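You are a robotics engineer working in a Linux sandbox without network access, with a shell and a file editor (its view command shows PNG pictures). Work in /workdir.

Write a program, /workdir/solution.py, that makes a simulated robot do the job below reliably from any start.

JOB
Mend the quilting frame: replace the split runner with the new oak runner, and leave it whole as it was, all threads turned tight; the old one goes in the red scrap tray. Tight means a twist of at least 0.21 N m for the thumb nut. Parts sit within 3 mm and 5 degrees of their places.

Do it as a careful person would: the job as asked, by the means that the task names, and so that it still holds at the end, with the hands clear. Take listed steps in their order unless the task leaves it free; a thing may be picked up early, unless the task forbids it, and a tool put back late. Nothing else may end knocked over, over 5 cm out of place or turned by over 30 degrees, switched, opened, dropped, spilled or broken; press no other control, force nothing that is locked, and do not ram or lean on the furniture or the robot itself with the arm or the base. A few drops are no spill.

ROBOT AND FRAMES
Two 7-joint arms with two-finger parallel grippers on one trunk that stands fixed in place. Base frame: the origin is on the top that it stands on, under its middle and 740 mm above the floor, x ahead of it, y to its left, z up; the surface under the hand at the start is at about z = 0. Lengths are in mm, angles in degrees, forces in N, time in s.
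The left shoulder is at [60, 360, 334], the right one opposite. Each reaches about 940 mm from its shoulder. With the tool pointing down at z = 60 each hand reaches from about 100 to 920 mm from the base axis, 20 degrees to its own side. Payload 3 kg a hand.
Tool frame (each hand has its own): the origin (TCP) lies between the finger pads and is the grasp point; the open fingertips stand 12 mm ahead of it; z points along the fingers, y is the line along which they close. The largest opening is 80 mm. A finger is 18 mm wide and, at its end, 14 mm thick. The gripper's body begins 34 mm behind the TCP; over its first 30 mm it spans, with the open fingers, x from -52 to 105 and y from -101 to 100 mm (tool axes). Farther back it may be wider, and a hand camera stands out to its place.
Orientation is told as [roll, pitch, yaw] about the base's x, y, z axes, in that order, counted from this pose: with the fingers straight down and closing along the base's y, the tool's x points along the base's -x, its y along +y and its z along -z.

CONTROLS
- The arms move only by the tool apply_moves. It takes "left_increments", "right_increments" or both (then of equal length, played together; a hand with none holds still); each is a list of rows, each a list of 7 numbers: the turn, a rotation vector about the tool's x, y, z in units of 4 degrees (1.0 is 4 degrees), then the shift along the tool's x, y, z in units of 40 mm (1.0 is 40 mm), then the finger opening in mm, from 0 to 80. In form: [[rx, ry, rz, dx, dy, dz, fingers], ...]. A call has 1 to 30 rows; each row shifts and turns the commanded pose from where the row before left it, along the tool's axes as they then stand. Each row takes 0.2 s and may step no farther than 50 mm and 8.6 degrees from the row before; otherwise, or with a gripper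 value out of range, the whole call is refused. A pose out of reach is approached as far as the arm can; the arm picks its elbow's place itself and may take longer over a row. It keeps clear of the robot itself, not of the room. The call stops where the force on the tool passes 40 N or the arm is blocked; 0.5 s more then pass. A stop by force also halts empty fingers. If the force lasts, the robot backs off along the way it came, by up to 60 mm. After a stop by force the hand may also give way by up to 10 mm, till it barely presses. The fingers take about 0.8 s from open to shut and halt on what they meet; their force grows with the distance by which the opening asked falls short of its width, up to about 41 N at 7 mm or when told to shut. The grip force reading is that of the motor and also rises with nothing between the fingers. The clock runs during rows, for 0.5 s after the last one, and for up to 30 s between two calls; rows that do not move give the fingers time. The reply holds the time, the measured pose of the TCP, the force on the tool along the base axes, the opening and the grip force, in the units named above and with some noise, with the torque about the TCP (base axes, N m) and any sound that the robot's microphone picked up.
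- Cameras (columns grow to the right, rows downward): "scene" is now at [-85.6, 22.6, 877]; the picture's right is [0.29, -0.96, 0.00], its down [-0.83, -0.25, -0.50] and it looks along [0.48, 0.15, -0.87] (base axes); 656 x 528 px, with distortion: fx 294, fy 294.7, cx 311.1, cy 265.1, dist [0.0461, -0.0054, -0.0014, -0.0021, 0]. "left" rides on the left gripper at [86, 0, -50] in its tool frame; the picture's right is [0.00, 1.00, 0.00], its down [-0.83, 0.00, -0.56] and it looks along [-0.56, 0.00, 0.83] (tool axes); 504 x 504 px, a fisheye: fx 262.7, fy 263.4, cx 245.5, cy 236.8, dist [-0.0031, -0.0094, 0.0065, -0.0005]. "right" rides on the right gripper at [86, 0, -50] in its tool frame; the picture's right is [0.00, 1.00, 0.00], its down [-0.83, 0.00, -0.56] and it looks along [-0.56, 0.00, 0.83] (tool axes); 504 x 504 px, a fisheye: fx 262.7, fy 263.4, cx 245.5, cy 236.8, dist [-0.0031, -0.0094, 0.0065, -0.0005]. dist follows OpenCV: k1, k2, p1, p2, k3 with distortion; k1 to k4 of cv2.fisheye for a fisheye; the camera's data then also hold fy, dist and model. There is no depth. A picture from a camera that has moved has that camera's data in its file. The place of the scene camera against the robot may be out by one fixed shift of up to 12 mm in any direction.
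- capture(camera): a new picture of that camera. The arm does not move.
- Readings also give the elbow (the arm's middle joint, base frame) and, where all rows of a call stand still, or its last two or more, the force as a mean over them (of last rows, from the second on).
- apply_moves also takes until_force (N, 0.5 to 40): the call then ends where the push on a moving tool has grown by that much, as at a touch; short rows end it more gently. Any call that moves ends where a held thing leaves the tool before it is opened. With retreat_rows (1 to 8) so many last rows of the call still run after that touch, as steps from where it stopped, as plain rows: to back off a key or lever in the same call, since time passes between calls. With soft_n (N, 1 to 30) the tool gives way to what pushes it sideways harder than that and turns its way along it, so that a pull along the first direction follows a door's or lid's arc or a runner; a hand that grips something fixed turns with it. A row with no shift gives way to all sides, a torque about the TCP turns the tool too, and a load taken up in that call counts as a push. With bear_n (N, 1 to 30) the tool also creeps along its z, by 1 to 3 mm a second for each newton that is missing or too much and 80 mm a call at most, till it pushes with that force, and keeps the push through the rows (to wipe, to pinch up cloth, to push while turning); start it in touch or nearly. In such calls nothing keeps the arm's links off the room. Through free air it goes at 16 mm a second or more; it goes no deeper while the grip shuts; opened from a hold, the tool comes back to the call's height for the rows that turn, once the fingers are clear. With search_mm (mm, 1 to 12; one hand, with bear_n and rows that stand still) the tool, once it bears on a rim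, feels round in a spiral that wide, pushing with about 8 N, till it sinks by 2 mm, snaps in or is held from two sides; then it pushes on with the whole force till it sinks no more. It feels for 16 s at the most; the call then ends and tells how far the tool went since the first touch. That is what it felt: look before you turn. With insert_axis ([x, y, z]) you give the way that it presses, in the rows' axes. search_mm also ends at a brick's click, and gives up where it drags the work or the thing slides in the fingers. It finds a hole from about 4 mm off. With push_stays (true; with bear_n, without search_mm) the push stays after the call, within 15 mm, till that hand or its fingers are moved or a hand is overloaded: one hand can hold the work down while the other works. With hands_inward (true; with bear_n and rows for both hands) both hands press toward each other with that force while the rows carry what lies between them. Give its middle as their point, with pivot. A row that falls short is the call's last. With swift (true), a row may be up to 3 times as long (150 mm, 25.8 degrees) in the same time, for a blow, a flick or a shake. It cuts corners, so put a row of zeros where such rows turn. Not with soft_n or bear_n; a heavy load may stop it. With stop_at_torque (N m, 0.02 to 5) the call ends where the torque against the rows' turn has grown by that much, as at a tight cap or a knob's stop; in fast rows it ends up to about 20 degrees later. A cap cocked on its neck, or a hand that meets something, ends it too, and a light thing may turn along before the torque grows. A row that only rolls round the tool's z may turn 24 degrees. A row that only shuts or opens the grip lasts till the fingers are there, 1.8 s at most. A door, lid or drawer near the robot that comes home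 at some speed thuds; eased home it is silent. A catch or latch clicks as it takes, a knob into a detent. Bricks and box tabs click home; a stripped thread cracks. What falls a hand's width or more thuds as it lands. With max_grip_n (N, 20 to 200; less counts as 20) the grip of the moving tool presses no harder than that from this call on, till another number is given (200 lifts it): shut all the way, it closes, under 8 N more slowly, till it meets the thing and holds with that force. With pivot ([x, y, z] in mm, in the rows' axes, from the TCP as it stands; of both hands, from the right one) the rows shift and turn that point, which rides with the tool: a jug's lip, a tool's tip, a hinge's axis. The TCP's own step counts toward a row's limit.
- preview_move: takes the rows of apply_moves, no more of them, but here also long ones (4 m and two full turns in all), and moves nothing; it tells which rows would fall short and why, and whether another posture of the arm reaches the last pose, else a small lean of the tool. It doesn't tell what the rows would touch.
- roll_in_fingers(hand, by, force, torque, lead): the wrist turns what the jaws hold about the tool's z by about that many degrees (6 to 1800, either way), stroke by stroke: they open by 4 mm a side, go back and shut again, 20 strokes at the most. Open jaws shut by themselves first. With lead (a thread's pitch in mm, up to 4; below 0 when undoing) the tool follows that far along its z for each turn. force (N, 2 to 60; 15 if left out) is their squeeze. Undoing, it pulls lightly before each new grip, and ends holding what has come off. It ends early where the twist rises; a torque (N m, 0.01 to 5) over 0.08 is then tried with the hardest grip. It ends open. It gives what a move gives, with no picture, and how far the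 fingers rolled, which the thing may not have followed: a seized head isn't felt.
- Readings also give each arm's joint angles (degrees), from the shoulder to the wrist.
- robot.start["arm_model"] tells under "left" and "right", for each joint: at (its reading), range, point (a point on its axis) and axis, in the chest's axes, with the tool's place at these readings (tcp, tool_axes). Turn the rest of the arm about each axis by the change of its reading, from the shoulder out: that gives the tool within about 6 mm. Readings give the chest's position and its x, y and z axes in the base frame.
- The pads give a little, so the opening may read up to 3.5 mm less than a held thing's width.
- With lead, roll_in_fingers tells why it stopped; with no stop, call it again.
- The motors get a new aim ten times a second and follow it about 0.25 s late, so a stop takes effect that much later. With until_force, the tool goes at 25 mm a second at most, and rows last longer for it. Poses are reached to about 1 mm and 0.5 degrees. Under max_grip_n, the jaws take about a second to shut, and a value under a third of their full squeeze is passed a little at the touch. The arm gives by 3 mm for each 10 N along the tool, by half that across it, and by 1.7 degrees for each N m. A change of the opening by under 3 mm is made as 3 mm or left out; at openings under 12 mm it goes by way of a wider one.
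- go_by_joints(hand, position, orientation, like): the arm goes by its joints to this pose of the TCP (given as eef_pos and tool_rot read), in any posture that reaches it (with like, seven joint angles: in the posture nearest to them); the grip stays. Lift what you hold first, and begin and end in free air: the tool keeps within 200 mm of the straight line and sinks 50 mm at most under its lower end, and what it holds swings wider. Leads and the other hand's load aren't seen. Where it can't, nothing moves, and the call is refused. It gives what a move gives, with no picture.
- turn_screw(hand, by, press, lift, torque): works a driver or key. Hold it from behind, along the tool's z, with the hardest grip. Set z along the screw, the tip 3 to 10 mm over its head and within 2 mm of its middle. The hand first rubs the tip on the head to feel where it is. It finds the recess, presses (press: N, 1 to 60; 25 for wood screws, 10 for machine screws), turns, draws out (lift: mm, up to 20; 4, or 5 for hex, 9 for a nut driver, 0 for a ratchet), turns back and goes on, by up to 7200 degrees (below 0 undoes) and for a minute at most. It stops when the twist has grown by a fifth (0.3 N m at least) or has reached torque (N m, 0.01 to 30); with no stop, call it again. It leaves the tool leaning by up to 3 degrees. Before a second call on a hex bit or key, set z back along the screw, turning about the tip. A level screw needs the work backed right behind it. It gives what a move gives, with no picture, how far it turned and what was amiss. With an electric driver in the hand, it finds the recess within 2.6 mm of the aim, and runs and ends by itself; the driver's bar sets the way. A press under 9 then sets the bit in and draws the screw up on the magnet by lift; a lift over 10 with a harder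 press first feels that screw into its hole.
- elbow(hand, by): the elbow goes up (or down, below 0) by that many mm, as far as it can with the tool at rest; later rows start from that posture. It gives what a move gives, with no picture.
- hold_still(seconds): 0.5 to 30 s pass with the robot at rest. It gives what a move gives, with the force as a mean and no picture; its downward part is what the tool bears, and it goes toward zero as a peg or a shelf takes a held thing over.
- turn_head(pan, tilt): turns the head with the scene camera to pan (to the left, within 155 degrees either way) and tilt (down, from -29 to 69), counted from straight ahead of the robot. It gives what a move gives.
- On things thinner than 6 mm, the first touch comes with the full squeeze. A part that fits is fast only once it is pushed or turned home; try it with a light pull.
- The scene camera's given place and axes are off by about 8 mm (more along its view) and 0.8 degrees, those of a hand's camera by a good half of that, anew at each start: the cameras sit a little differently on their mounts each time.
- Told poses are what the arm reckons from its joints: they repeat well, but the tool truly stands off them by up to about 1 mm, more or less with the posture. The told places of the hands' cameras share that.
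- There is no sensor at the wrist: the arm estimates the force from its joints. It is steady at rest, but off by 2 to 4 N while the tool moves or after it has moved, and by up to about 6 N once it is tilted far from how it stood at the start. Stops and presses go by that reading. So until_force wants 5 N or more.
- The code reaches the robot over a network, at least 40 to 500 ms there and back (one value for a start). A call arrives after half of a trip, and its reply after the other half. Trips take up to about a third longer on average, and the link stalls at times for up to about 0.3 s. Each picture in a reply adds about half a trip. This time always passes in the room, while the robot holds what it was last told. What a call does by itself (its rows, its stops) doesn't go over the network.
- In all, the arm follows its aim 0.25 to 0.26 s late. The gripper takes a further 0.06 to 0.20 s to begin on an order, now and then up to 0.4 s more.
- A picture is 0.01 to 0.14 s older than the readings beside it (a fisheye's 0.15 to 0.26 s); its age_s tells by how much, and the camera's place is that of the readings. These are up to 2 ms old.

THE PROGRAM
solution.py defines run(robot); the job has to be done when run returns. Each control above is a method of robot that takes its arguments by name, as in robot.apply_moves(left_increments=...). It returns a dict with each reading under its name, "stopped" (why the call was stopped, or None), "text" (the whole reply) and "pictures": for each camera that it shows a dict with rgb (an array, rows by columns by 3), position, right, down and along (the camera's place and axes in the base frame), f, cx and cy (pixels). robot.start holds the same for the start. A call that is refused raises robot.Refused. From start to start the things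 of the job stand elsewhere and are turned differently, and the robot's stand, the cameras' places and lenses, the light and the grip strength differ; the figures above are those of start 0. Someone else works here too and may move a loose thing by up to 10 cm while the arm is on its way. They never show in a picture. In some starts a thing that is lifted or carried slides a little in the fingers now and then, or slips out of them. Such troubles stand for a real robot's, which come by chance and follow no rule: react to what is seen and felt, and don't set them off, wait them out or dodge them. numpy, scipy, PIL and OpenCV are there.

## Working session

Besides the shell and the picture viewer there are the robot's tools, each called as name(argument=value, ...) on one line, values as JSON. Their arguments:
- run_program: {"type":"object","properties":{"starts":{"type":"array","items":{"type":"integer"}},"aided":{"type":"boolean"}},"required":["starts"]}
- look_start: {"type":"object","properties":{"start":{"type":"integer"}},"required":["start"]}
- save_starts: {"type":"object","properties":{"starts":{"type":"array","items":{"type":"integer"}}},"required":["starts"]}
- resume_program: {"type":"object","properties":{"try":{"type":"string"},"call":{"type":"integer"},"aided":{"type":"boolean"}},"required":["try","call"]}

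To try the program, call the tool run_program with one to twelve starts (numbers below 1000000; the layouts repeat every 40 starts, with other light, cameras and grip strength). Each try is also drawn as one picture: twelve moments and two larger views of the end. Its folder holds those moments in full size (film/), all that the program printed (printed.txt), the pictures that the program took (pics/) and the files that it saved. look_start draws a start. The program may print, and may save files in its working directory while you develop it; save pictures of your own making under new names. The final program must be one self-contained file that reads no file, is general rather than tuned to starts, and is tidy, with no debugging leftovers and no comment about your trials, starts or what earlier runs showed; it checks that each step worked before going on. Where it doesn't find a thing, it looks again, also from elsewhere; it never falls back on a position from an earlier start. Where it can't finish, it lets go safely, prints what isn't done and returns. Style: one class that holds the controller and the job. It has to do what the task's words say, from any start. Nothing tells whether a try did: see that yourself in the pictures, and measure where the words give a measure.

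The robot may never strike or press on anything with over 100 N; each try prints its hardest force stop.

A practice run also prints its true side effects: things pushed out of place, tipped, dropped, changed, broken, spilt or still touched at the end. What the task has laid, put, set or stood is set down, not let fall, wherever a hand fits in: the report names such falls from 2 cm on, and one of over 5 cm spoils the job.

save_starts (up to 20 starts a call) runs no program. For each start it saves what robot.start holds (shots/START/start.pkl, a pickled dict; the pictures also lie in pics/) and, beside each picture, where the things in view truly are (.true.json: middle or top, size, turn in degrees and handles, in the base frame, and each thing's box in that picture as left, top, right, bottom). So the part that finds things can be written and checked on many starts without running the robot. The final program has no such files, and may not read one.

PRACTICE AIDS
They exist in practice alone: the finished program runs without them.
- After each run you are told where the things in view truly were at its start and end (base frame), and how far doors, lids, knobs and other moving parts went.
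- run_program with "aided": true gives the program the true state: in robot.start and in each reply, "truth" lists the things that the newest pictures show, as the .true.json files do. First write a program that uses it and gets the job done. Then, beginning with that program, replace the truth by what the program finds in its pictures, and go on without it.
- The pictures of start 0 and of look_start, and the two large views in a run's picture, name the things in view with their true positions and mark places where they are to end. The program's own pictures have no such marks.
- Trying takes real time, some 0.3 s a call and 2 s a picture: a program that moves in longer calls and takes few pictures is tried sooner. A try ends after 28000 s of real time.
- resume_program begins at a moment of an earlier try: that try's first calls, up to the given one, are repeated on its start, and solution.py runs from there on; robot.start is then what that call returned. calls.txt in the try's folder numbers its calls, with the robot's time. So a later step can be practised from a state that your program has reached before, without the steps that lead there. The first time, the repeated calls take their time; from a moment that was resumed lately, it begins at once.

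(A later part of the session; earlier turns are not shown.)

```bash
cd /workdir/dev && sed -n 1,470p src/b_job.py
```

```text
# ---------------------------------------------------------------- the robot and the job

HANDS = {'right': 1, 'left': -1}
TRAVEL = 150.0                  # height of the TCP between places
REACH = (310.0, 770.0)          # from the shoulder, with the fingers down
WRIST = (-197.0, 103.0)         # the part of the last joint's range that is used
OPEN = 44.0                     # opening of the fingers round any of the parts
PITCH = 1.25                    # of the thread
THREAD = 10.0                   # how far a nut rises till it is free
TWIST = 0.30                    # N m: what a nut is turned to; tight is 0.21
MAP_MIDDLE, MAP_HALF, MAP_CELL = np.array([400.0, 50.0]), 130, 5.0
LEVEL = (10, 10, 1.5, 0.1, 0.1, 5)      # how far the six numbers of a fit may go for a thing that lies flat
LOOSE = (10, 10, 10, 5, 5, 5)
IN_FINGERS = (10, 2, 5, 1, 8, 2)

HAND_POINTS = np.array([(x, s * y, z) for s in SIDES for x, y, z in
                        [(x, y, -12) for x in (-9, 9) for y in (22, 36)] + [(x, 62, 15) for x in (-12, 12)]
                        + [(x, 101, 34) for x in (-35, -12, 12, 35)] + [(x, y, 34) for x in (-40, 45) for y in (30, 55, 80)]
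                        + [(x, 35, 34) for x in (-60, -80, -105)] + [(52, 10, 34), (-105, 10, 34), (0, 70, 34)]], float)


def footprint(form):
    x, y = np.meshgrid(np.linspace(-1, 1, max(3, int(form.half[0] / 12))), (-1, 1))
    return np.c_[x.ravel() * form.half[0], y.ravel() * form.half[1], np.zeros(x.size)]


def raised(matrix, z):
    """The same pose at height z."""
    return pose(z=z - matrix[2, 3]) @ matrix


def levelled(matrix, z):
    return pose(*matrix[:2, 3], z, heading(matrix))


def apart(first, second):
    return np.linalg.norm(first[:2, 3] - second[:2, 3])


def distance_from(mask):
    return MAP_CELL * cv2.distanceTransform((~mask).astype(np.uint8), cv2.DIST_L2, 5).clip(0, 999)


def without_specks(mask):
    return cv2.morphologyEx(mask.astype(np.uint8), cv2.MORPH_OPEN, np.ones((5, 5))) > 0


def part(name, form, seat=None):
    """A part is mounted at its seat on the stand, held with a grip, or lies at its pose; its spot is where it waits."""
    return SimpleNamespace(name=name, form=form, seat=seat, mounted=seat is not None, pose=None, spot=None,
                           grip=None, looks=None)


class FrameMender:
    """Drives the two arms through the repair, finding everything in the cameras' pictures."""

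    def __init__(self, robot):
        self.robot = robot
        self.state = dict(robot.start)
        chest = np.array(self.state['chest position'])
        self.shoulder = {hand: chest + self.state['arm_model'][hand]['point'][0] for hand in HANDS}
        self.aim = {hand: self.reading(hand) for hand in HANDS}
        self.opening = {hand: min(80.0, self.state[hand + '_grip_width']) for hand in HANDS}
        self.held = dict.fromkeys(HANDS)
        self.resting = dict.fromkeys(HANDS, False)
        self.correction = {camera: np.zeros(6) for camera in ('scene', *HANDS)}
        self.mount = {hand: np.linalg.inv(self.reading(hand)) @ view_of(self.state['pictures'][hand], np.zeros(6)).told
                      for hand in HANDS}
        self.bias = {hand: np.eye(4) for hand in HANDS}
        self.calibrated = set()

        self.nuts = [part(f'thumb nut {k + 1}', NUT, pose(s * STUD_X, t * STUD_Y, STRETCHER_TOP))
                     for k, (s, t) in enumerate(product(SIDES, SIDES))]
        self.stretchers = [part(f'stretcher {k + 1}', STRETCHER, pose(s * STUD_X, 0, RUNNER_TOP, 90))
                           for k, s in enumerate(SIDES)]
        self.sound = part('sound runner', RUNNER, pose(0, STUD_Y, FOOT_TOP))
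        self.split = part('split runner', SPLIT_RUNNER, pose(0, -STUD_Y, FOOT_TOP))
        self.new = part('new runner', RUNNER, self.split.seat)
        self.new.mounted = False
        self.tray = part('scrap tray', TRAY)
        self.parts = [*self.nuts, *self.stretchers, self.sound, self.split, self.new, self.tray]
        self.stand = None
        self.maps = None

    # ------------------------------------------------------------ arms

    def call(self, name, **arguments):
        reply = getattr(self.robot, name)(**arguments)
        self.state.update(reply)
        return reply

    def reading(self, hand):
        roll, pitch, yaw = self.state[hand + '_tool_rot']
        return pose(*self.state[hand + '_eef_pos'], yaw, pitch, roll)

    def tool(self, hand):
        """The hand's pose, in agreement with its camera."""
        return self.reading(hand) @ self.bias[hand]

    def play(self, hand, steps, **options):
        """Plays steps, each six numbers of a nudge and an opening. Tells whether they ran to their end."""
        self.resting[hand] = False
        for first in range(0, len(steps), 30):
            some = np.array(steps[first:first + 30], float)
            rows = np.c_[some[:, 3:6] * [-1, 1, -1] / 4, some[:, :3] * [-1, 1, -1] / 40, some[:, 6]]
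            reply = self.call('apply_moves', **{hand + '_increments': rows.tolist()}, **options)
            self.opening[hand] = some[-1, 6]
            for step in some:
                self.aim[hand] = self.aim[hand] @ nudge(step)
            miss = difference(self.aim[hand], self.reading(hand))
            if reply['stopped'] or np.linalg.norm(miss[:3]) > 6 or np.linalg.norm(miss[3:]) > 4:
                self.aim[hand] = self.reading(hand)
                return False
        return True

    def pause(self, hand, opening=None):
        """Stands still for a row, or till the fingers are at a new opening."""
        return self.play(hand, [[0] * 6 + [self.opening[hand] if opening is None else opening]])

    def shift(self, hand, change, pace=25.0, **options):
        """Nudges the aim along a straight line, by pace mm a row at the most."""
        count = int(max(1, np.ceil(np.linalg.norm(change[:3]) / pace), np.ceil(np.linalg.norm(change[3:]) / 7)))
        path = [nudge(np.asarray(change) * k / count) for k in range(count + 1)]
        return self.play(hand, [[*difference(a, b), self.opening[hand]] for a, b in zip(path, path[1:])], **options)

    def glide(self, hand, target, pace=25.0, **options):
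        return self.shift(hand, difference(self.aim[hand], target @ np.linalg.inv(self.bias[hand])), pace, **options)

    def rise(self, hand, by, pace=25.0, **options):
        return self.shift(hand, difference(self.aim[hand], pose(z=by) @ self.aim[hand]), pace, **options)

    def settle(self, hand, target):
        """Goes to a pose nearby and works off what the joints' friction leaves."""
        self.glide(hand, target, 12.0)
        for _ in range(4):
            error = difference(self.tool(hand), target)
            if np.linalg.norm(error[:2]) < 0.3 and abs(error[5]) < 0.14:
                break
            self.shift(hand, 0.7 * error)

    def touch_down(self, hand, lowest, force=5.0):
        """Lowers the hand gently till it meets something or its TCP is at lowest; gives the height reached."""
        self.rise(hand, lowest - self.tool(hand)[2, 3], 3.0, until_force=force)
        return self.tool(hand)[2, 3]

    def station(self, hand, tool):
        """A level hand's azimuth and distance from its shoulder, its height and its last joint's angle."""
        x, y = tool[:2, 3] - self.shoulder[hand][:2]
        azimuth = np.degrees(np.arctan2(y, x))
        middle = np.mean(WRIST)
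        wrist = middle + wrap(HANDS[hand] * (azimuth - heading(tool)) - middle)
        return np.array([azimuth, np.hypot(x, y), tool[2, 3], wrist])

    def at_station(self, hand, station):
        azimuth, radius, z, wrist = station
        x, y = self.shoulder[hand][:2] + radius * np.array([np.cos(np.radians(azimuth)), np.sin(np.radians(azimuth))])
        return pose(x, y, z, azimuth - HANDS[hand] * wrist)

    def swing(self, hand, station):
        """Goes by the joints to a station, with the elbow up in the arm's own plane."""
        azimuth, radius, z, wrist = station
        out, up = radius - 88, z + 207 - self.shoulder[hand][2]
        upper, fore, span = np.hypot(316, 82.5), np.hypot(384, 82.5), np.hypot(out, up)
        elbow, lean = np.degrees(np.arccos(np.clip([(upper ** 2 + fore ** 2 - span ** 2) / (2 * upper * fore),
                                                    (upper ** 2 + span ** 2 - fore ** 2) / (2 * upper * span)], -1, 1)))
        second, fourth = 75.4 - np.degrees(np.arctan2(up, out)) - lean, 206.8 - elbow
        like = np.array([HANDS[hand] * azimuth, second, 0, fourth, 0, 180 - second - fourth, wrist])
        target = self.at_station(hand, station)
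        reply = self.call('go_by_joints', hand=hand, position=target[:3, 3].tolist(),
                          orientation=[0.0, 0.0, float(heading(target))], like=like.tolist())
        self.resting[hand] = False
        self.aim[hand] = self.reading(hand) if reply['stopped'] else target
        return not reply['stopped']

    def route(self, hand, start, end):
        """The stations by which the hand and its load keep clearest of what is tall."""
        obstacles, thing = self.obstacles(), self.held[hand]
        load = np.empty((0, 3)) if thing is None else carry(thing.grip, footprint(thing.form))

        def cost(stations):
            legs = [np.linspace(a, b, 12) for a, b in zip([start, *stations], stations)]
            tools = [self.at_station(hand, station) for station in np.vstack(legs)]
            gaps = [self.gap(carry(tool, np.vstack([HAND_POINTS, load])), obstacles) for tool in tools]
            return np.maximum(0, 25 - np.array(gaps)).sum() + 5 * len(stations)

        routes = [[end]]
        for share, radius in product((0, 0.5, 1), (None, 420, 560)):
            hub = start + share * (end - start)
            hub[1] = radius or hub[1]
            routes.append([np.r_[hub[:3], start[3]], np.r_[hub[:3], end[3]], end])
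        return min(routes, key=cost)

    def lift(self, hand):
        height = self.tool(hand)[2, 3]
        return height > TRAVEL - 5 or self.rise(hand, TRAVEL - height)

    def travel(self, hand, target):
        """Brings a hand over the things on the table to a pose that is no lower than TRAVEL."""
        for other in HANDS:
            if other != hand:
                self.rest(other)
        self.lift(hand)
        target = raised(target, max(TRAVEL, target[2, 3]))
        start, end = self.station(hand, self.tool(hand)), self.station(hand, target)
        if np.linalg.norm(target[:3, 3] - self.tool(hand)[:3, 3]) < 100 and abs(end[3] - start[3]) < 30:
            return self.glide(hand, target)
        return all(self.swing(hand, station) for station in self.route(hand, start, end))

    def rest(self, hand):
        """Puts an arm up and to its own side, out of the other's way and of the scene camera's view."""
        if not self.resting[hand]:
            self.lift(hand)
            self.resting[hand] = self.swing(hand, [-15.0 * HANDS[hand], 330.0, 430.0, 0.0])

    # ------------------------------------------------------------ room to work

    def where(self, thing, stand=None):
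        return (self.stand if stand is None else stand) @ thing.seat if thing.mounted else thing.pose

    def obstacles(self, without=(), stand=None, frame=True):
        """The upright solids round the work: robot, frame, loose things and the spots kept for them."""
        stand = self.stand if stand is None else stand
        placed = [(solid(33, 33, 0, 900, round_=True), np.eye(4)), (solid(62, 62, 0, 45, round_=True), np.eye(4))]
        placed += [(solid(95, 95, 0, 420, round_=True), pose(*shoulder[:2])) for shoulder in self.shoulder.values()]
        if frame and stand is not None:
            placed += [(body, stand) for body in STAND.solids]
        for thing in self.parts:
            if any(thing is other for other in without):
                continue
            lies = thing.grip is None and (frame and stand is not None if thing.mounted else thing.pose is not None)
            places = [self.where(thing, stand) if lies else None, thing.spot]
            placed += [(thing.form.solids[0], matrix) for matrix in places if matrix is not None]
        middles = np.array([carry(matrix, body.middle) for body, matrix in placed])
        halves = np.array([body.half for body, _ in placed])
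        return SimpleNamespace(middle=middles[:, :2], half=halves[:, :2], top=middles[:, 2] + halves[:, 2],
                               axes=np.array([matrix[:2, :2] for _, matrix in placed]),
                               round=np.array([body.round for body, _ in placed]))

    def on_map(self, name, points):
        cells = np.round((points[:, :2] - MAP_MIDDLE) / MAP_CELL).astype(int).clip(-MAP_HALF, MAP_HALF) + MAP_HALF
        return getattr(self.maps, name)[cells[:, 1], cells[:, 0]]

    def gap(self, points, obstacles):
        """The least level distance of the points from anything that stands as high as they are."""
        local = np.einsum('pki,kij->pkj', points[:, None, :2] - obstacles.middle, obstacles.axes)
        over = np.abs(local) - obstacles.half
        distance = np.where(obstacles.round, np.linalg.norm(local, axis=2) - obstacles.half[:, 0],
                            np.linalg.norm(over.clip(0), axis=2) + over.max(2).clip(None, 0))
        gap = np.where(points[:, 2:] < obstacles.top + 2, distance, 999).min()
        if self.maps is not None:
            for name, height in (('clutter', 70), ('tall', 300)):
                gap = min(gap, np.where(points[:, 2] < height, self.on_map(name, points), 999).min())
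        return gap

    def strain(self, hand, tool, obstacles, margin=10.0, any_wrist=False):
        """By how many mm a hand's pose is out of reach or too near to something; 0 if it is good."""
        _, radius, _, wrist = self.station(hand, tool)
        place, shoulder = tool[:2, 3], self.shoulder[hand][:2]
        other = next(self.shoulder[name][:2] for name in HANDS if name != hand)
        nearest = shoulder + (place - shoulder) * np.clip(-shoulder @ (place - shoulder) / radius ** 2, 0, 1)
        excess = [REACH[0] - radius, radius - REACH[1], 245 - np.linalg.norm(place - other),
                  105 - np.linalg.norm(nearest), 2 * (margin - self.gap(carry(tool, HAND_POINTS), obstacles))]
        if not any_wrist:
            excess += [10 * (WRIST[0] - wrist), 10 * (wrist - WRIST[1])]
        return np.maximum(0, excess).sum()

    def goals(self, thing, target, stand=None):
        """The poses that a part may take at its 'seat', its 'spot' or in the 'tray', each with a cost."""
        stand = self.stand if stand is None else stand
        if target == 'tray':
            place = self.tray.pose @ pose(z=4)
        else:
            place = stand @ thing.seat if target == 'seat' else thing.spot
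        if thing.form is not NUT:
            reversed_cost = 6 if thing.form is STRETCHER and target == 'seat' else 0
            return [(place, 0), (place @ pose(yaw=180), reversed_cost)]
        outward = np.degrees(np.arctan2(*(place[:2, 3] - stand[:2, 3])[::-1]))
        return [(pose(*place[:3, 3], outward + turn), abs(turn) / 200) for turn in range(-180, 180, 30)]

    def best_goal(self, hand, grip, goals, obstacles):
        hold = np.linalg.inv(grip)
        return min(((cost + self.strain(hand, goal @ hold, obstacles), goal) for goal, cost in goals),
                   key=lambda option: option[0])

    def best_grip(self, thing, source, goals, obstacles):
        """The hand and grip with which a part is best taken at source and brought to one of the goals."""
        offsets = {id(NUT): (0,), id(STRETCHER): (0, 20, -20)}.get(id(thing.form), (0, 20, -20, 40, -40, 60, -60))
        depth = 19 if thing.form.height > 16 else 15
        options = []
        for hand, offset in product(HANDS, offsets):
            cost = abs(offset) / 15 + (0 if hand in self.calibrated else 1) + 0.2 * self.resting[hand]
            if options and cost >= min(option.cost for option in options):
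                continue
            if thing.form is NUT:
                tools = [pose(*source[:2, 3], source[2, 3] + depth, yaw) for yaw in range(0, 360, 30)]
                grips = [pose(z=-depth)] * len(tools)
                if thing.mounted:
                    cost += max(self.strain(hand, tool, obstacles, any_wrist=True) for tool in tools)
            else:
                grips = [pose(offset, 0, -depth, yaw) for yaw in (0, 180)]
                tools = [source @ np.linalg.inv(grip) for grip in grips]
            onward = [self.best_goal(hand, grip, goals, obstacles)[0] if goals else 0 for grip in grips[:2]]
            for k, (tool, grip) in enumerate(zip(tools, grips)):
                twist = abs(self.station(hand, tool)[3] - self.state[hand + '_joint angles'][6]) / 500
                options.append(SimpleNamespace(hand=hand, tool=tool, grip=grip, cost=cost + twist + onward[k % 2]
                                               + self.strain(hand, tool, obstacles)))
        return min(options, key=lambda option: option.cost)

    def keep_spot(self, thing):
        """Chooses bare table near the frame, with room for the hand, on which a part is to wait."""
        seat, obstacles, outline_ = self.stand @ thing.seat, self.obstacles([thing]), footprint(thing.form)
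        grid = np.array(list(product(range(-440, 441, 20), repeat=2))) + self.stand[:2, 3]
        grid = grid[self.on_map('bare', grid) >= 35]
        costs = np.linalg.norm(grid - seat[:2, 3], axis=1) / 100
        yaws = (0,) if thing.form is NUT else heading(seat) + np.arange(0, 180, 22.5)
        best = (np.inf, None)
        for index in np.argsort(costs):
            if costs[index] >= best[0]:
                break
            for yaw in yaws:
                thing.spot = pose(*grid[index], 0, yaw)
                points = carry(thing.spot, outline_)
                cost = (costs[index] + self.on_map('beyond', points).max() / 30
                        + max(0, 25 - self.on_map('bare', points).min()) + max(0, 45 - self.gap(points, obstacles)))
                if cost < best[0]:
                    goals = self.goals(thing, 'spot')
                    cost += min(self.strain(hand, goal @ pose(z=15), obstacles, 25.0) + 3 * (hand not in self.calibrated)
                                for hand in HANDS for goal, _ in goals[::len(goals) // 4 or 1])
                    best = min(best, (cost, thing.spot), key=lambda option: option[0])
        thing.spot = best[1]
        if best[0] > 40:
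            raise RuntimeError(f'there is no room to lay {thing.name} down')

    def job_strain(self, stand):
        """How awkward the whole job would be with the frame standing so."""
        total, gone = 0.0, []
        for thing in (*self.nuts, *self.stretchers, self.split):
            gone.append(thing)
            goals = self.goals(thing, 'tray', stand) if thing is self.split else []
            total += self.best_grip(thing, stand @ thing.seat, goals, self.obstacles([*gone, self.tray], stand)).cost
        obstacles = self.obstacles([*gone, self.new], stand)
        return total + self.best_grip(self.new, self.new.pose, self.goals(self.new, 'seat', stand), obstacles).cost

    def best_slide(self, stand, axis, distance):
        """The bar, and the grip on it, by which the frame is best slid along one of its axes."""
        end = stand @ nudge(distance * np.eye(6)[axis])
        bars = self.stretchers if axis == 0 else [bar for bar in (self.sound, self.split, self.new) if bar.mounted]
        obstacles, options = self.obstacles(frame=False), []
        for bar, hand, yaw in product(bars, HANDS, (0, 180)):
            grip = pose(z=-19 if axis else -15, yaw=yaw)
            tools = [place @ bar.seat @ np.linalg.inv(grip) for place in (stand, end)]
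            wrists = [self.station(hand, tool)[3] for tool in tools]
            cost = sum(self.strain(hand, tool, obstacles) for tool in tools) + 100 * (abs(wrists[0] - wrists[1]) > 90)
            cost += (bar.seat[axis, 3] * distance < 0) + 2 * (hand not in self.calibrated)
            options.append(SimpleNamespace(bar=bar, hand=hand, tool=tools[0], grip=grip, cost=cost))
        best = min(options, key=lambda option: option.cost)
        rim = np.vstack([carry(pose(0, s * STUD_Y, FOOT_TOP), footprint(RUNNER)) for s in SIDES]
                        + [carry(pose(s * STUD_X, 0, 0, 90), footprint(STRETCHER) * [1, 1.3, 1]) for s in SIDES])
        gaps = [self.gap(carry(stand @ nudge(d * np.eye(6)[axis]), rim), obstacles) for d in np.linspace(0, distance, 8)]
        best.cost += 5 * max(0, min(20, gaps[0] - 2) - min(gaps))
        best.cost += max(0, self.on_map('beyond', carry(end, rim)).max() - 130)
        return best

    def plan_slides(self):
        """The shortest slides, each (axis, distance), after which the hands can get at all of the frame."""
        def effort(slides):
            return sum(4 + abs(distance) / 40 for _, distance in slides)

        steps = [d for d in range(-210, 211, 30) if d]
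        plans = [[]] + [[(axis, d)] for axis in (0, 1) for d in steps]
        plans += [[(axis, a), (1 - axis, b)] for axis in (0, 1) for a in steps for b in steps]
        best = (np.inf, [])
        for slides in sorted(plans, key=effort):
            cost, stand = effort(slides), self.stand
            if cost + 4 >= best[0]:
                break
            for axis, distance in slides:
                cost += self.best_slide(stand, axis, distance).cost
                stand = stand @ nudge(distance * np.eye(6)[axis])
            if cost + 4 < best[0]:
                best = min(best, (cost + self.job_strain(stand), slides), key=lambda option: option[0])
        return best[1]

    # ------------------------------------------------------------ seeing

    def frame_model(self):
        return [(STAND, np.eye(4))] + [(thing.form, thing.seat) for thing in self.parts if thing.mounted]

    def look(self, hand):
        """A view from a hand's camera; it also follows what the hand holds."""
        self.pause(hand)
        view = view_of(self.call('capture', camera=hand)['pictures'][hand], self.correction[hand])
        view.hand = view.told @ np.linalg.inv(self.mount[hand])
        self.bias[hand] = np.linalg.inv(self.reading(hand)) @ view.hand
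        view.blocks = [(hand_solids(self.state[hand + '_grip_width']), view.hand)]
        thing = self.held[hand]
        if thing is not None and self.holds(hand):
            self.follow(view, thing)
            view.blocks.append((thing.form.solids, view.hand @ thing.grip))
        return view

    def follow(self, view, thing):
        """Measures how a held part sits in the fingers: once as it is taken, and then by how its look changes."""
        model, to_hand = [(thing.form, np.eye(4))], np.linalg.inv(view.hand)
        if thing.looks is None:
            spread = (0.4, 2, 0.15, 0.2, 0.2, 1) if thing.form is NUT else (3, 2, 0.5, 0.5, 0.5, 2)
            thing.grip = to_hand @ fit([view], model, view.hand @ thing.grip, spread, (2, 2, 1, 0.5)).pose
            thing.looks = to_hand @ fit([view], model, view.hand @ thing.grip, IN_FINGERS, (1, 0.5, 0.5)).pose
            return
        result = fit([view], model, view.hand @ thing.looks, IN_FINGERS, (2, 1, 0.5, 0.5), view.hand @ thing.grip)
        change = difference(thing.looks, to_hand @ result.pose)
        if result.score > 0.6 and np.abs(change[:3]).max() < 0.6 and (thing.form is NUT or np.abs(change[3:]).max() < 0.4):
            return
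        starts = [view.hand @ pose(x, 0, z, 0, pitch) @ thing.looks
                  for x, z, pitch in product((-8, 0, 8), (0, -5), (-8, 0, 8))]
        result = max([result] + [fit([view], model, start, IN_FINGERS, (5, 5, 3, 2, 1, 0.5)) for start in starts],
                     key=lambda found: found.score * found.support)
        thing.grip = to_hand @ result.pose @ np.linalg.inv(thing.looks) @ thing.grip
        thing.looks = to_hand @ result.pose

    def behind(self, view, others):
        """The view, less what the frame (None) and other things cover in it."""
        blocks = [(form.solids, self.stand @ seat) for form, seat in self.frame_model()] if None in others else []
        blocks += [(thing.form.solids, self.where(thing)) for thing in others if thing is not None]
        return SimpleNamespace(**{**vars(view), 'blocks': view.blocks + blocks})

    def recognise(self, view, model, guess, radius, cell, turn=40, spread=LEVEL, allowed=lambda place: True):
        """The best fit of a model within radius of a guess, and turn degrees of its heading."""
        extent = max(np.abs(seat[:2, 3]).max() + form.half[0] for form, seat in model)
        yaws = [0] if turn == 0 else np.arange(-turn, turn + 1e-6, 100 * cell / extent)
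        starts = [guess] + search(view, model, guess[:3, 3], radius, heading(guess) + np.array(yaws), cell, 4)
        results = [fit([view], model, start, spread, (cell + 1, cell + 1, 2, 1, 1)) for start in starts]
        return max(results, key=lambda found: found.score * found.support * allowed(found.pose))

    def see_frame(self, view, radius=130):
        """Finds the frame, as far as it is built, in a hand's view."""
        model = self.frame_model()
        result = fit([view], model, self.stand, LEVEL, (3, 2, 1, 1))
        if result.score < 0.72 or apart(result.pose, self.stand) > 3:
            result = self.recognise(view, model, self.stand, radius, 2.5)
        if result.score < 0.6 or result.support < 40:
            return False
        self.stand = levelled(result.pose, result.pose[2, 3])
        return True

    def see_loose(self, view, thing, radius=130, cell=2.0, turn=40, spread=LEVEL):
        """Finds a part that lies apart from the frame, and that is none of its likes."""
        likes = [other for other in self.parts if other is not thing and other.form is thing.form and other.grip is None]

        def allowed(place):
            if thing is self.tray:
                red, green, _ = np.median(sample(view.image, project(view, carry(place, 0.6 * footprint(TRAY)))[None])[0], 0)
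                return red > 1.8 * green
            return all(apart(place, self.where(other)) > 20 for other in likes)

        result = self.recognise(self.behind(view, [None]), [(thing.form, np.eye(4))], thing.pose, radius, cell,
                                0 if thing.form is NUT else turn, spread, allowed)
        if result.score < 0.62 or result.support < (16 if thing.form is NUT else 30) or not allowed(result.pose):
            return False
        thing.pose = levelled(result.pose, result.pose[2, 3])
        return True

    def see_mounted(self, view, thing, place=None, spread=(1, 1, 3, 2, 2, 0.5)):
        """The fit of one part on the frame, by itself."""
        others = [other for other in self.parts if other.mounted and other is not thing]
        start = self.stand @ thing.seat if place is None else place
        return fit([self.behind(view, others)], [(thing.form, np.eye(4))], start, spread, (2, 2, 1, 1))
```

```bash
cd /workdir/dev && sed -n 470,1000p src/b_job.py; cat src/c_debug.py
```

```text
    def studs(self, view):
        """The stand's pose by the studs and what is fast to them, for the bars have play on them."""
        fast = [(STAND, np.eye(4))] + [(NUT, nut.seat) for nut in self.nuts if nut.mounted]
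        bars = [thing for thing in self.parts if thing.mounted and thing.form is not NUT]
        result = fit([self.behind(view, bars)], fast, self.stand, (0.4, 0.4, 0.1, 0.01, 0.01, 0.15), (1, 0.7, 0.7))
        return levelled(result.pose, self.stand[2, 3])

    def vantage(self, place, z, yaws, hands=HANDS):
        """The hand and pose nearest to above a place from which it can look."""
        obstacles = self.obstacles()
        options = [(hand, pose(place[0] + x, place[1] + y, z, yaw), np.hypot(x, y) / 20 + 3 * (hand not in self.calibrated))
                   for hand, yaw, x, y in product(hands, yaws, range(-160, 161, 40), range(-160, 161, 40))]
        return min(options, key=lambda option: option[2] + self.strain(*option[:2], obstacles, 20.0))[:2]

    def calibrate(self, hand):
        """Finds how a hand's camera truly sits, from views of the frame from four sides."""
        views, matches, mounts = [], [], []
        first = self.station(hand, self.stand)[0] - HANDS[hand] * (WRIST[1] - 15)
        for k, (side, z) in enumerate([(0, 230), (70, 180), (-70, 180), (0, 230), (70, 200)]):
            yaw = first + HANDS[hand] * 67.5 * k
            place = carry(pose(*self.stand[:2, 3], 0, yaw), [0, side, 0])
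            self.travel(hand, self.vantage(place, z, [yaw], [hand])[1])
            view = self.look(hand)
            mounts.append(difference(self.mount[hand], np.linalg.inv(self.reading(hand)) @ view.told))
            found = self.recognise(view, self.frame_model(), self.stand, 130, 3.0, spread=(10, 10, 8, 1, 1, 5))
            found = fit([view], self.frame_model(), found.pose, (10, 10, 8, 1, 1, 5), (3, 2, 1, 1))
            if found.score < 0.6:
                continue
            if views and apart(found.pose, self.stand) > 30:
                views, matches = [], []
            self.stand = levelled(found.pose, 0)
            if self.split.mounted and not self.calibrated and self.redness(view, found.pose) < 0:
                self.stand, found.pose = self.stand @ pose(yaw=180), found.pose @ pose(yaw=180)
            views.append(view)
            matches.append(match(view, self.frame_model(), found.pose, 1))
        if len(views) < 4:
            return False
        prior, stand, correction = self.stand, self.stand, self.correction[hand]
        for widen in (4, 1, 0, 0, 0):
            matches = [SimpleNamespace(**{**vars(m), 'window': np.full(len(m.window), 1.5 * widen)}) if widen
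                       else match(m.view, self.frame_model(), stand, 1) for m in matches]
            result = solve(matches, stand, prior, (30, 30, 0.1, 0.05, 0.05, 5), correction)
            stand, correction = result.pose, result.correction
            for view in views:
                view.camera = view.told @ nudge(correction)
        if result.score < 0.7:
            return False
        self.stand, self.correction[hand] = levelled(stand, 0), correction
        self.mount[hand] = self.mount[hand] @ nudge(np.mean(mounts, 0))
        self.calibrated.add(hand)
        return True

    def redness(self, view, stand):
        """How much redder the runner taken for the sound one is than that taken for the split one, which is grey."""
        top = np.array([(x, y, 18) for x in range(-80, 81, 8) for y in (-12.5, -6, 6, 12.5)])
        colours = [sample(view.image, project(view, carry(stand @ bar.seat, top))[None])[0] for bar in (self.sound, self.split)]
        sound, split = (np.median((colour[:, 0] + 10) / (colour[:, 1] + 10)) for colour in colours)
        return sound - split

    def ready(self, hand):
        if hand not in self.calibrated and not any(self.calibrate(hand) for _ in range(3)):
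            raise RuntimeError(f'the {hand} camera could not be checked against the frame')

    def scene_view(self):
        for hand in HANDS:
            self.rest(hand)
        return view_of(self.call('capture', camera='scene')['pictures']['scene'], self.correction['scene'])

    def find_frame(self):
        """Looks for the frame all over the table with the scene camera, turning the head if need be."""
        pan, tilt = self.state['head pan, tilt']
        for turn in (0, 30, -30):
            if turn:
                self.call('turn_head', pan=pan + turn, tilt=tilt)
            guess = pose(*MAP_MIDDLE) if self.stand is None else levelled(self.stand, 0)
            result = self.recognise(self.scene_view(), self.frame_model(), guess, 480, 4.0, 90, (20, 20, 5, 0.5, 0.5, 5))
            if result.score > 0.55:
                self.stand = levelled(result.pose, 0)
                return
        raise RuntimeError('the frame was not found')

    def sight(self, thing=None):
        """Finds a loose part, or the frame, from high above it, and from other sides and places if need be."""
        for attempt, (x, y) in enumerate([(0, 0), (0, 0), (200, 0), (0, 200), (0, -200), (-200, 0), (0, 0)]):
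            if attempt == 6:
                if thing is None:
                    self.find_frame()
                else:
                    self.see_loose(self.scene_view(), thing, 480, 4.0, 90, (20, 20, 5, 0.5, 0.5, 5))
            place = self.stand if thing is None else thing.pose
            yaws = heading(place) + 90 * attempt + np.array([0, 180])
            hand, tool = self.vantage(place[:2, 3] + [x, y], 240, yaws)
            self.ready(hand)
            self.travel(hand, tool)
            view = self.look(hand)
            if self.see_frame(view, 250) if thing is None else self.see_loose(view, thing, 280, turn=90):
                return view
        raise RuntimeError(f'{"the frame" if thing is None else thing.name} was not found')

    def survey(self):
        """Takes stock with the scene camera: the new runner, the tray, and where the table is bare."""
        view, model = self.scene_view(), self.frame_model()
        found = self.recognise(view, model, self.stand, 130, 4.0, spread=(20, 20, 5, 0.5, 0.5, 5))
        if apart(found.pose, self.stand) < 45 and not self.correction['scene'].any():
            matches = [match(view, model, found.pose, 4)]
            matches[0].window = 4 * matches[0].window
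            self.correction['scene'] = solve(matches, self.stand, self.stand, [0.1] * 6, np.zeros(6)).correction
            view.camera = view.told @ nudge(self.correction['scene'])
        elif apart(found.pose, self.stand) > 20 and found.score > 0.55:
            self.stand = levelled(found.pose, 0)
        for thing in (self.tray, self.new):
            if not thing.mounted:
                thing.pose = pose(*MAP_MIDDLE) if thing.pose is None else levelled(thing.pose, 0)
                if not self.see_loose(view, thing, 480, 4.0, 90, (20, 20, 5, 0.5, 0.5, 5)):
                    self.sight(thing)
                thing.pose = levelled(thing.pose, 0)
        self.maps = self.chart(view)

    def chart(self, view):
        """Maps of the table: distances from what isn't bare table, from clutter, from tall things; and beyond the work."""
        colours, known = plan_view(view, MAP_MIDDLE, MAP_HALF, MAP_CELL, 0)
        axis = np.arange(-MAP_HALF, MAP_HALF + 1) * MAP_CELL
        points = np.stack([*np.meshgrid(axis + MAP_MIDDLE[0], axis + MAP_MIDDLE[1]), np.zeros(known.shape)], -1).reshape(-1, 3)
        eye = view.camera[:3, 3]
        rays = unit(points - eye)
        limbs = [(np.zeros(3), np.array([0, 0, 150.0]), 70)]
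        for hand, shoulder in self.shoulder.items():
            elbow, tip = np.array(self.state[hand + '_elbow']), self.tool(hand)[:3, 3]
            limbs += [(shoulder * [1, 1, 0], shoulder, 140), (shoulder, elbow, 110), (elbow, tip + [0, 0, 200], 110),
                      (tip + [0, 0, 200], tip + [0, 0, 50], 135)]
        for first, second, radius in limbs:
            for centre in np.linspace(first, second, 8):
                known &= (np.linalg.norm(np.cross(centre - eye, rays), axis=1) > radius).reshape(known.shape)
        things = [(form.solids, self.stand @ seat) for form, seat in self.frame_model()]
        things += [(thing.form.solids, thing.pose) for thing in self.parts if not thing.mounted and thing.pose is not None]
        covered = np.any([hidden(eye, points, matrix, solids, 14) for solids, matrix in things], 0).reshape(known.shape)
        known &= ~covered

        level = np.log(cv2.GaussianBlur(colours, (0, 0), 1.0) + 10)
        hue, light = level[..., 0] - level[..., 1], level.mean(2)
        near = np.linalg.norm(points[:, :2] - self.stand[:2, 3], axis=1).reshape(known.shape) < 350
        wood = known & near & (hue > np.median(hue[known & near & (hue > 0.2)]) - 0.1)
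        hue, light = hue - np.median(hue[wood]), light - np.median(light[wood])
        mat = without_specks((hue < -0.45) & (light < 0.1) & (level[..., 1] > level[..., 2]))
        corners = np.vstack([carry(matrix, footprint(SimpleNamespace(half=solids[0].half))) for solids, matrix in things])
        corners = np.vstack([corners[:, :2], points[(mat & known).ravel(), :2], [(0, 0)]])
        work = np.zeros(known.shape, np.uint8)
        cv2.fillConvexPoly(work, cv2.convexHull(((corners - MAP_MIDDLE) / MAP_CELL + MAP_HALF).astype(np.int32)), 1)

        known_wood = known & (distance_from(mat) > 10)
        strange = without_specks(known_wood & (np.abs(hue) > 0.13))
        other = without_specks(known_wood & ((np.abs(hue) > 0.09) | (light < -0.35)))
        tall = strange & (distance_from(without_specks(strange & (light > 0.15))) < 40)
        return SimpleNamespace(bare=distance_from(other | ~known), clutter=distance_from(strange) - distance_from(~strange),
                               tall=distance_from(tall) - distance_from(~tall), beyond=distance_from(work > 0))

    # ------------------------------------------------------------ taking and laying down

    def holds(self, hand):
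        """Whether the part is still between the fingers; if it isn't, it is looked for under the hand."""
        thing = self.held[hand]
        if thing is not None and abs(self.state[hand + '_grip_width'] - 2 * thing.form.half[1]) > 4.5:
            self.let_go(hand, 0)
        return self.held[hand] is not None

    def let_go(self, hand, z):
        """Opens the fingers and notes the part as lying at height z."""
        thing, self.held[hand] = self.held[hand], None
        thing.pose = levelled(self.tool(hand) @ thing.grip, z)
        thing.grip = thing.looks = None
        self.pause(hand, OPEN - 4)

    def locate(self, view, thing):
        """Where a part is by a close view, or None."""
        if not thing.mounted:
            return thing.pose if self.see_loose(view, thing) else None
        if not self.see_frame(view):
            return None
        result = self.see_mounted(view, thing, spread=(1, 1, 0.1, 0.05, 0.05, 0.5))
        return levelled(result.pose, result.pose[2, 3])

    def approach(self, thing, choose):
        """Brings the open fingers round a part, looking again on the way; choose gives the grip for where it is."""
        choice = choose()
        for _ in range(8):
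            hand = choice.hand
            self.ready(hand)
            place = self.where(thing)
            if apart(self.tool(hand), choice.tool) > 25 or abs(wrap(heading(self.tool(hand)) - heading(choice.tool))) > 15:
                self.travel(hand, choice.tool)
            self.pause(hand, OPEN)
            over = raised(choice.tool, min(TRAVEL, choice.tool[2, 3] + 60))
            near = self.tool(hand)[2, 3] < over[2, 3] + 10
            found = self.locate(self.look(hand), thing)
            if found is None:
                self.sight(None if thing.mounted else thing)
            if found is None or apart(found, place) > 8 or (thing.form is not NUT and abs(wrap(heading(found) - heading(place))) > 4):
                self.lift(hand)
                choice = choose()
                continue
            if thing.form is NUT:
                found = pose(*found[:3, 3], heading(choice.tool))
            choice.tool = found @ np.linalg.inv(choice.grip)
            if not near:
                self.glide(hand, raised(choice.tool, over[2, 3]))
                continue
            self.settle(hand, raised(choice.tool, found[2, 3] + thing.form.height + 17))
            if self.touch_down(hand, choice.tool[2, 3], 8.0) < choice.tool[2, 3] + 2:
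                choice.found = found
                return choice
            self.lift(hand)
        raise RuntimeError(f'the fingers could not be brought round {thing.name}')

    def take(self, thing, target):
        """Picks a part up, off the frame or the table, for a target. Gives the hand that holds it, or None."""
        ignored = [thing, self.tray] if target == 'tray' else [thing]
        choice = self.approach(thing, lambda: self.best_grip(thing, self.where(thing), self.goals(thing, target),
                                                             self.obstacles(ignored)))
        hand, mounted = choice.hand, thing.mounted
        if mounted and thing.form is NUT:
            self.unscrew(hand)
            thing.grip = pose(z=self.stand[2, 3] + STRETCHER_TOP + THREAD - self.tool(hand)[2, 3])
        else:
            thing.grip = np.linalg.inv(self.tool(hand)) @ choice.found
            self.pause(hand, 0)
        self.held[hand], thing.mounted = thing, False
        if not self.holds(hand):
            thing.mounted = mounted
            return None
        self.look(hand)
        if mounted:
            self.rise(hand, STUD_TOP + 6 - (self.tool(hand) @ thing.grip)[2, 3], 5.0)
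        else:
            self.rise(hand, 12, 6.0)
        self.lift(hand)
        return hand if self.holds(hand) else None

    def lay_down(self, hand, target):
        """Sets the held part down on its spot or in the tray."""
        thing = self.held[hand]
        if target == 'tray' and not self.peek(hand, target, lambda view: self.see_loose(view, self.tray)):
            return False
        goal = self.best_goal(hand, thing.grip, self.goals(thing, target), self.obstacles([thing, self.tray]))[1]
        self.travel(hand, goal @ np.linalg.inv(thing.grip))
        self.look(hand)
        if not self.holds(hand):
            return False
        tool = goal @ np.linalg.inv(thing.grip)
        self.glide(hand, pose(z=28) @ tool)
        height = self.touch_down(hand, tool[2, 3] - 6) - tool[2, 3]
        if height > 3:
            height = self.touch_down(hand, tool[2, 3] - 6, 9.0) - tool[2, 3]
        if not self.holds(hand):
            return False
        if not -4.5 < height < 3:
            self.lift(hand)
            return False
        self.let_go(hand, goal[2, 3])
        self.rise(hand, 60)
        return self.see_loose(self.look(hand), thing, 40) and apart(thing.pose, goal) < 15

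    def peek(self, hand, target, see):
        """Looks past the held part at where it is to go, till that is seen where the hand expects it."""
        thing = self.held[hand]
        for attempt in range(6):
            obstacles = self.obstacles([thing, self.tray])
            goal = self.best_goal(hand, thing.grip, self.goals(thing, target), obstacles)[1]
            above = levelled(goal @ np.linalg.inv(thing.grip), TRAVEL + 20 * attempt)
            stops = [above @ pose(y=s * (0 if thing.form is NUT else 70)) for s in SIDES]
            stops.sort(key=lambda stop: self.strain(hand, stop, obstacles) + apart(stop, self.stand) / 50)
            self.travel(hand, stops[0])
            view = self.look(hand)
            if not self.holds(hand):
                return None
            if see(view) and min(apart(goal, other) for other, _ in self.goals(thing, target)) < 15:
                return view
        return None

    def put_on(self, hand):
        """Lowers the held part over its stud or studs, and for a bar lets go and checks that it sits."""
        thing = self.held[hand]
        for attempt in range(5):
            view = self.peek(hand, 'seat', self.see_frame)
            if view is None:
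                return False
            stand = self.studs(view)
            goal = self.best_goal(hand, thing.grip, self.goals(thing, 'seat', stand), self.obstacles([thing]))[1]
            above = raised(goal, stand[2, 3] + STUD_TOP + 4)
            if thing.form is not NUT:
                self.glide(hand, pose(z=20) @ above @ np.linalg.inv(thing.grip))
            self.glide(hand, above @ np.linalg.inv(thing.grip), 12.0)
            view = self.look(hand)
            if not self.holds(hand):
                return False
            if not self.see_frame(view) or apart(self.stand, stand) > 2:
                continue
            self.settle(hand, above @ np.linalg.inv(thing.grip))
            home = (goal @ np.linalg.inv(thing.grip))[2, 3] + (THREAD if thing.form is NUT else 0)
            height = self.touch_down(hand, home - 5) - home
            if height > 2:
                height = self.touch_down(hand, home - 5, 9.0) - home
            if not self.holds(hand):
                return False
            if height < 2:
                self.held[hand], thing.mounted, thing.grip, thing.looks, thing.spot = None, True, None, None, None
                return self.screw_down(hand, thing) if thing.form is NUT else self.release_bar(hand, thing)
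            self.rise(hand, STUD_TOP + 6 - (self.tool(hand) @ thing.grip)[2, 3], 5.0)
        return False

    def release_bar(self, hand, thing):
        self.pause(hand, OPEN)
        self.lift(hand)
        view = self.look(hand)
        return self.see_frame(view) and self.sits(view, thing)

    def sits(self, view, thing):
        """Whether a part is seen at its seat."""
        result = self.see_mounted(view, thing)
        error = difference(self.stand @ thing.seat, result.pose)
        return result.score > 0.5 and np.linalg.norm(error[:3]) < 2.5 and (thing.form is NUT or np.abs(error[3:]).max() < 2)

    def transfer(self, thing, target):
        """Brings a part to its 'spot', its 'seat' or the 'tray'."""
        for _ in range(5):
            hand = next((hand for hand in HANDS if self.held[hand] is thing), None) or self.take(thing, target)
            if hand and (self.put_on(hand) if target == 'seat' else self.lay_down(hand, target)):
                return
        raise RuntimeError(f'{thing.name} could not be brought to its place')

    # ------------------------------------------------------------ threads

    def room(self, hand, way):
        """How far the hand can still turn anticlockwise (way 1) or clockwise (-1), seen from above."""
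        wrist = self.state[hand + '_joint angles'][6]
        return max(0.0, WRIST[1] - wrist if way * HANDS[hand] < 0 else wrist - WRIST[0])

    def turns(self, angle, opening, lead=PITCH, pace=25.0):
        count = int(np.ceil(abs(angle) / pace - 0.02))
        return [[0, 0, lead * angle / 360 / count, 0, 0, angle / count, opening] for _ in range(count)]

    def regrip(self, hand, way, opening):
        """The steps that let go of a nut, wind the wrist back and shut on it again."""
        back = self.turns(-way * min(300, self.room(hand, -way)), OPEN - 6, 0)
        return [[0] * 6 + [OPEN - 6]] + back + [[0] * 6 + [OPEN - 6], [0] * 6 + [opening]]

    def unscrew(self, hand):
        """Turns the nut between the fingers off its thread, with a turn to spare, and keeps hold of it."""
        risen = 0.0
        for _ in range(int(np.ceil((THREAD / PITCH + 1) * 360 / 300))):
            lead = PITCH * np.clip(THREAD - risen, 0, 1)
            self.play(hand, self.regrip(hand, 1, 0) + self.turns(300, 0, lead), swift=True)
            risen += lead * 300 / 360

    def twist(self, hand):
        return self.state[hand + '_ft_torque'][2]

    def screw_down(self, hand, nut):
        """Runs the nut in the fingers down its stud and turns it tight."""
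        light = self.state[hand + '_grip_width'] - 2
        self.rise(hand, -0.7)
        turned = min(300, self.room(hand, -1))
        if turned > 5:
            self.play(hand, self.turns(-turned, 0, pace=15.0), swift=True)
        while turned < 360 * THREAD / PITCH - 400:
            self.play(hand, self.regrip(hand, -1, light) + self.turns(-300, light), swift=True)
            turned += 300
        twists = []
        for _ in range(4):
            self.play(hand, self.regrip(hand, -1, 0), swift=True)
            while self.room(hand, -1) > 14 and max(twists, default=0) < TWIST + 0.1:
                self.play(hand, self.turns(-13, 0, pace=7.0))
                twists.append(self.twist(hand))
            if max(twists) >= TWIST + 0.1:
                break
        print('twists', turned, twists)
        self.pause(hand, OPEN)
        self.lift(hand)
        view = self.look(hand)
        return self.see_frame(view) and self.sits(view, nut)

    # ------------------------------------------------------------ the job

    def slide(self, axis, distance):
        """Slides the whole frame along one of its own axes, held by the middle of a bar."""
        bar = self.best_slide(self.stand, axis, distance).bar

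        def choose():
            choice = self.best_slide(self.stand, axis, distance)
            choice.tool = self.stand @ bar.seat @ np.linalg.inv(choice.grip)
            return choice

        hand = self.approach(bar, choose).hand
        self.pause(hand, 0)
        start, way = self.tool(hand), self.stand[:3, axis]
        self.glide(hand, pose(*(distance * way)) @ start, 7.0)
        gone = (self.tool(hand)[:3, 3] - start[:3, 3]) @ way
        self.stand = pose(*(gone * way)) @ self.stand
        self.pause(hand, OPEN)
        self.sight()
        return gone

    def mend(self):
        self.find_frame()
        self.ready(self.vantage(self.stand[:2, 3], 230, range(0, 360, 90))[0])
        self.survey()
        slid = [(axis, self.slide(axis, distance)) for axis, distance in self.plan_slides()]
        if slid:
            self.survey()
        for thing in self.stretchers + self.nuts:
            self.keep_spot(thing)
        for thing in self.nuts + self.stretchers:
            self.transfer(thing, 'spot')
            thing.spot = None
        self.transfer(self.split, 'tray')
        for thing in [self.new] + self.stretchers + self.nuts:
            self.transfer(thing, 'seat')
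        if slid:
            self.survey()
        for axis, distance in reversed(slid):
            self.slide(axis, -distance)

    def work(self):
        try:
            self.mend()
            print('The frame is mended.')
        except (RuntimeError, self.robot.Refused) as trouble:
            print(f'Not finished: {trouble}.')
        for hand in HANDS:
            self.rest(hand)


def run(robot):
    FrameMender(robot).work()


# ======== debug wrapper (development only)
import pickle as _pk, traceback as _tb, time as _tm
np.set_printoptions(precision=2, suppress=True, linewidth=220)
_LOG = dict(calls=[], looks=[])
_depth = [0]
def _p(T): return 'None' if T is None else '(%.1f %.1f %.1f y%.1f)' % (*T[:3, 3], heading(T))
def _s(a):
    if isinstance(a, np.ndarray) and a.shape == (4, 4): return _p(a)
    if isinstance(a, SimpleNamespace):
        if hasattr(a, 'name'): return a.name
        if hasattr(a, 'image'): return 'view'
        if hasattr(a, 'score'): return 'fit%s s%.2f n%.0f' % (_p(a.pose), a.score, a.support)
        if hasattr(a, 'cost'): return '%s %s c%.1f' % (a.hand, _p(a.tool), a.cost)
        return 'ns'
    if isinstance(a, (float, np.floating)): return '%.2f' % a
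    if isinstance(a, (list, tuple)): return '[' + ','.join(_s(x) for x in a[:4]) + ']'
    if callable(a): return 'f'
    return str(a)
def _wrap(name, extra=None, enter=False):
    old = getattr(FrameMender, name)
    def new(self, *a, **k):
        pre = '%7.1f #%-4d' % (self.state['time_s'], len(_LOG['calls'])) + ' ' * _depth[0]
        if enter: print(pre + '>' + name, *[_s(x) for x in a])
        _depth[0] += 1
        try: r = old(self, *a, **k)
        finally: _depth[0] -= 1
        pre = '%7.1f #%-4d' % (self.state['time_s'], len(_LOG['calls'])) + ' ' * _depth[0]
        print(pre + name, *([] if enter else [_s(x) for x in a if not isinstance(x, list)]), '->', _s(r), extra(self, r, *a) if extra else '')
        return r
    setattr(FrameMender, name, new)
def _hand(self, r, h, *a): return '%s F%s w%.1f' % (_p(self.tool(h)), self.state[h + '_contact_force'], self.state[h + '_grip_width'])
for _n in 'transfer calibrate sight survey slide put_on lay_down take'.split(): _wrap(_n, enter=True)
for _n in 'recognise see_mounted sits plan_slides release_bar screw_down see_loose redness'.split(): _wrap(_n)
_wrap('see_frame', lambda s, r, *a: _p(s.stand))
_wrap('studs', lambda s, r, *a: difference(s.stand, r))
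_wrap('keep_spot', lambda s, r, t: _p(t.spot))
_wrap('follow', lambda s, r, v, t: '%s looks %s' % (difference(pose(yaw=round(heading(t.grip) / 180) * 180), t.grip), difference(pose(yaw=round(heading(t.looks) / 180) * 180), t.looks)))
_wrap('settle', lambda s, r, h, t: difference(s.tool(h), t))
_wrap('touch_down', _hand); _wrap('unscrew', _hand); _wrap('let_go', _hand)
_wrap('ready', lambda s, r, h: s.correction[h]) if 0 else None
_oc = FrameMender.call
def _call(self, name, **k):
    try: r = _oc(self, name, **k)
    except Exception as e:
        print('REFUSED', name, {a: b for a, b in k.items() if 'incr' not in a}, e); raise
    d = dict(r)
    if d.get('pictures'): d['pictures'] = {c: {**p, 'rgb': cv2.imencode('.png', p['rgb'])[1]} for c, p in d['pictures'].items()}
    snap = dict(stand=self.stand, corr=dict(self.correction), mount=dict(self.mount), maps=None,
                parts=[{a: b for a, b in vars(t).items() if a != 'form'} for t in self.parts]) if name == 'capture' else None
    _LOG['calls'].append((name, k, d, snap))
    snd = [l for l in r.get('text', '').split('\n') if 'sound' in l.lower() or 'heard' in l.lower()]
    if (r.get('stopped') and 'until_force' not in k) or snd: print('%7.1f #%-4d  !!' % (self.state['time_s'], len(_LOG['calls'])), name, r.get('stopped'), snd)
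    return r
FrameMender.call = _call
def run(robot):
    _LOG['start'] = dict(robot.start); m = FrameMender(robot)
    try: m.work()
    except Exception: print(_tb.format_exc())
    _LOG['maps'] = None if m.maps is None else vars(m.maps)
    _pk.dump(_LOG, open('log.pkl', 'wb'))
    print('\n' * 3, 'END', m.state['time_s'], 'calls', len(_LOG['calls']), 'corr', m.correction)
```

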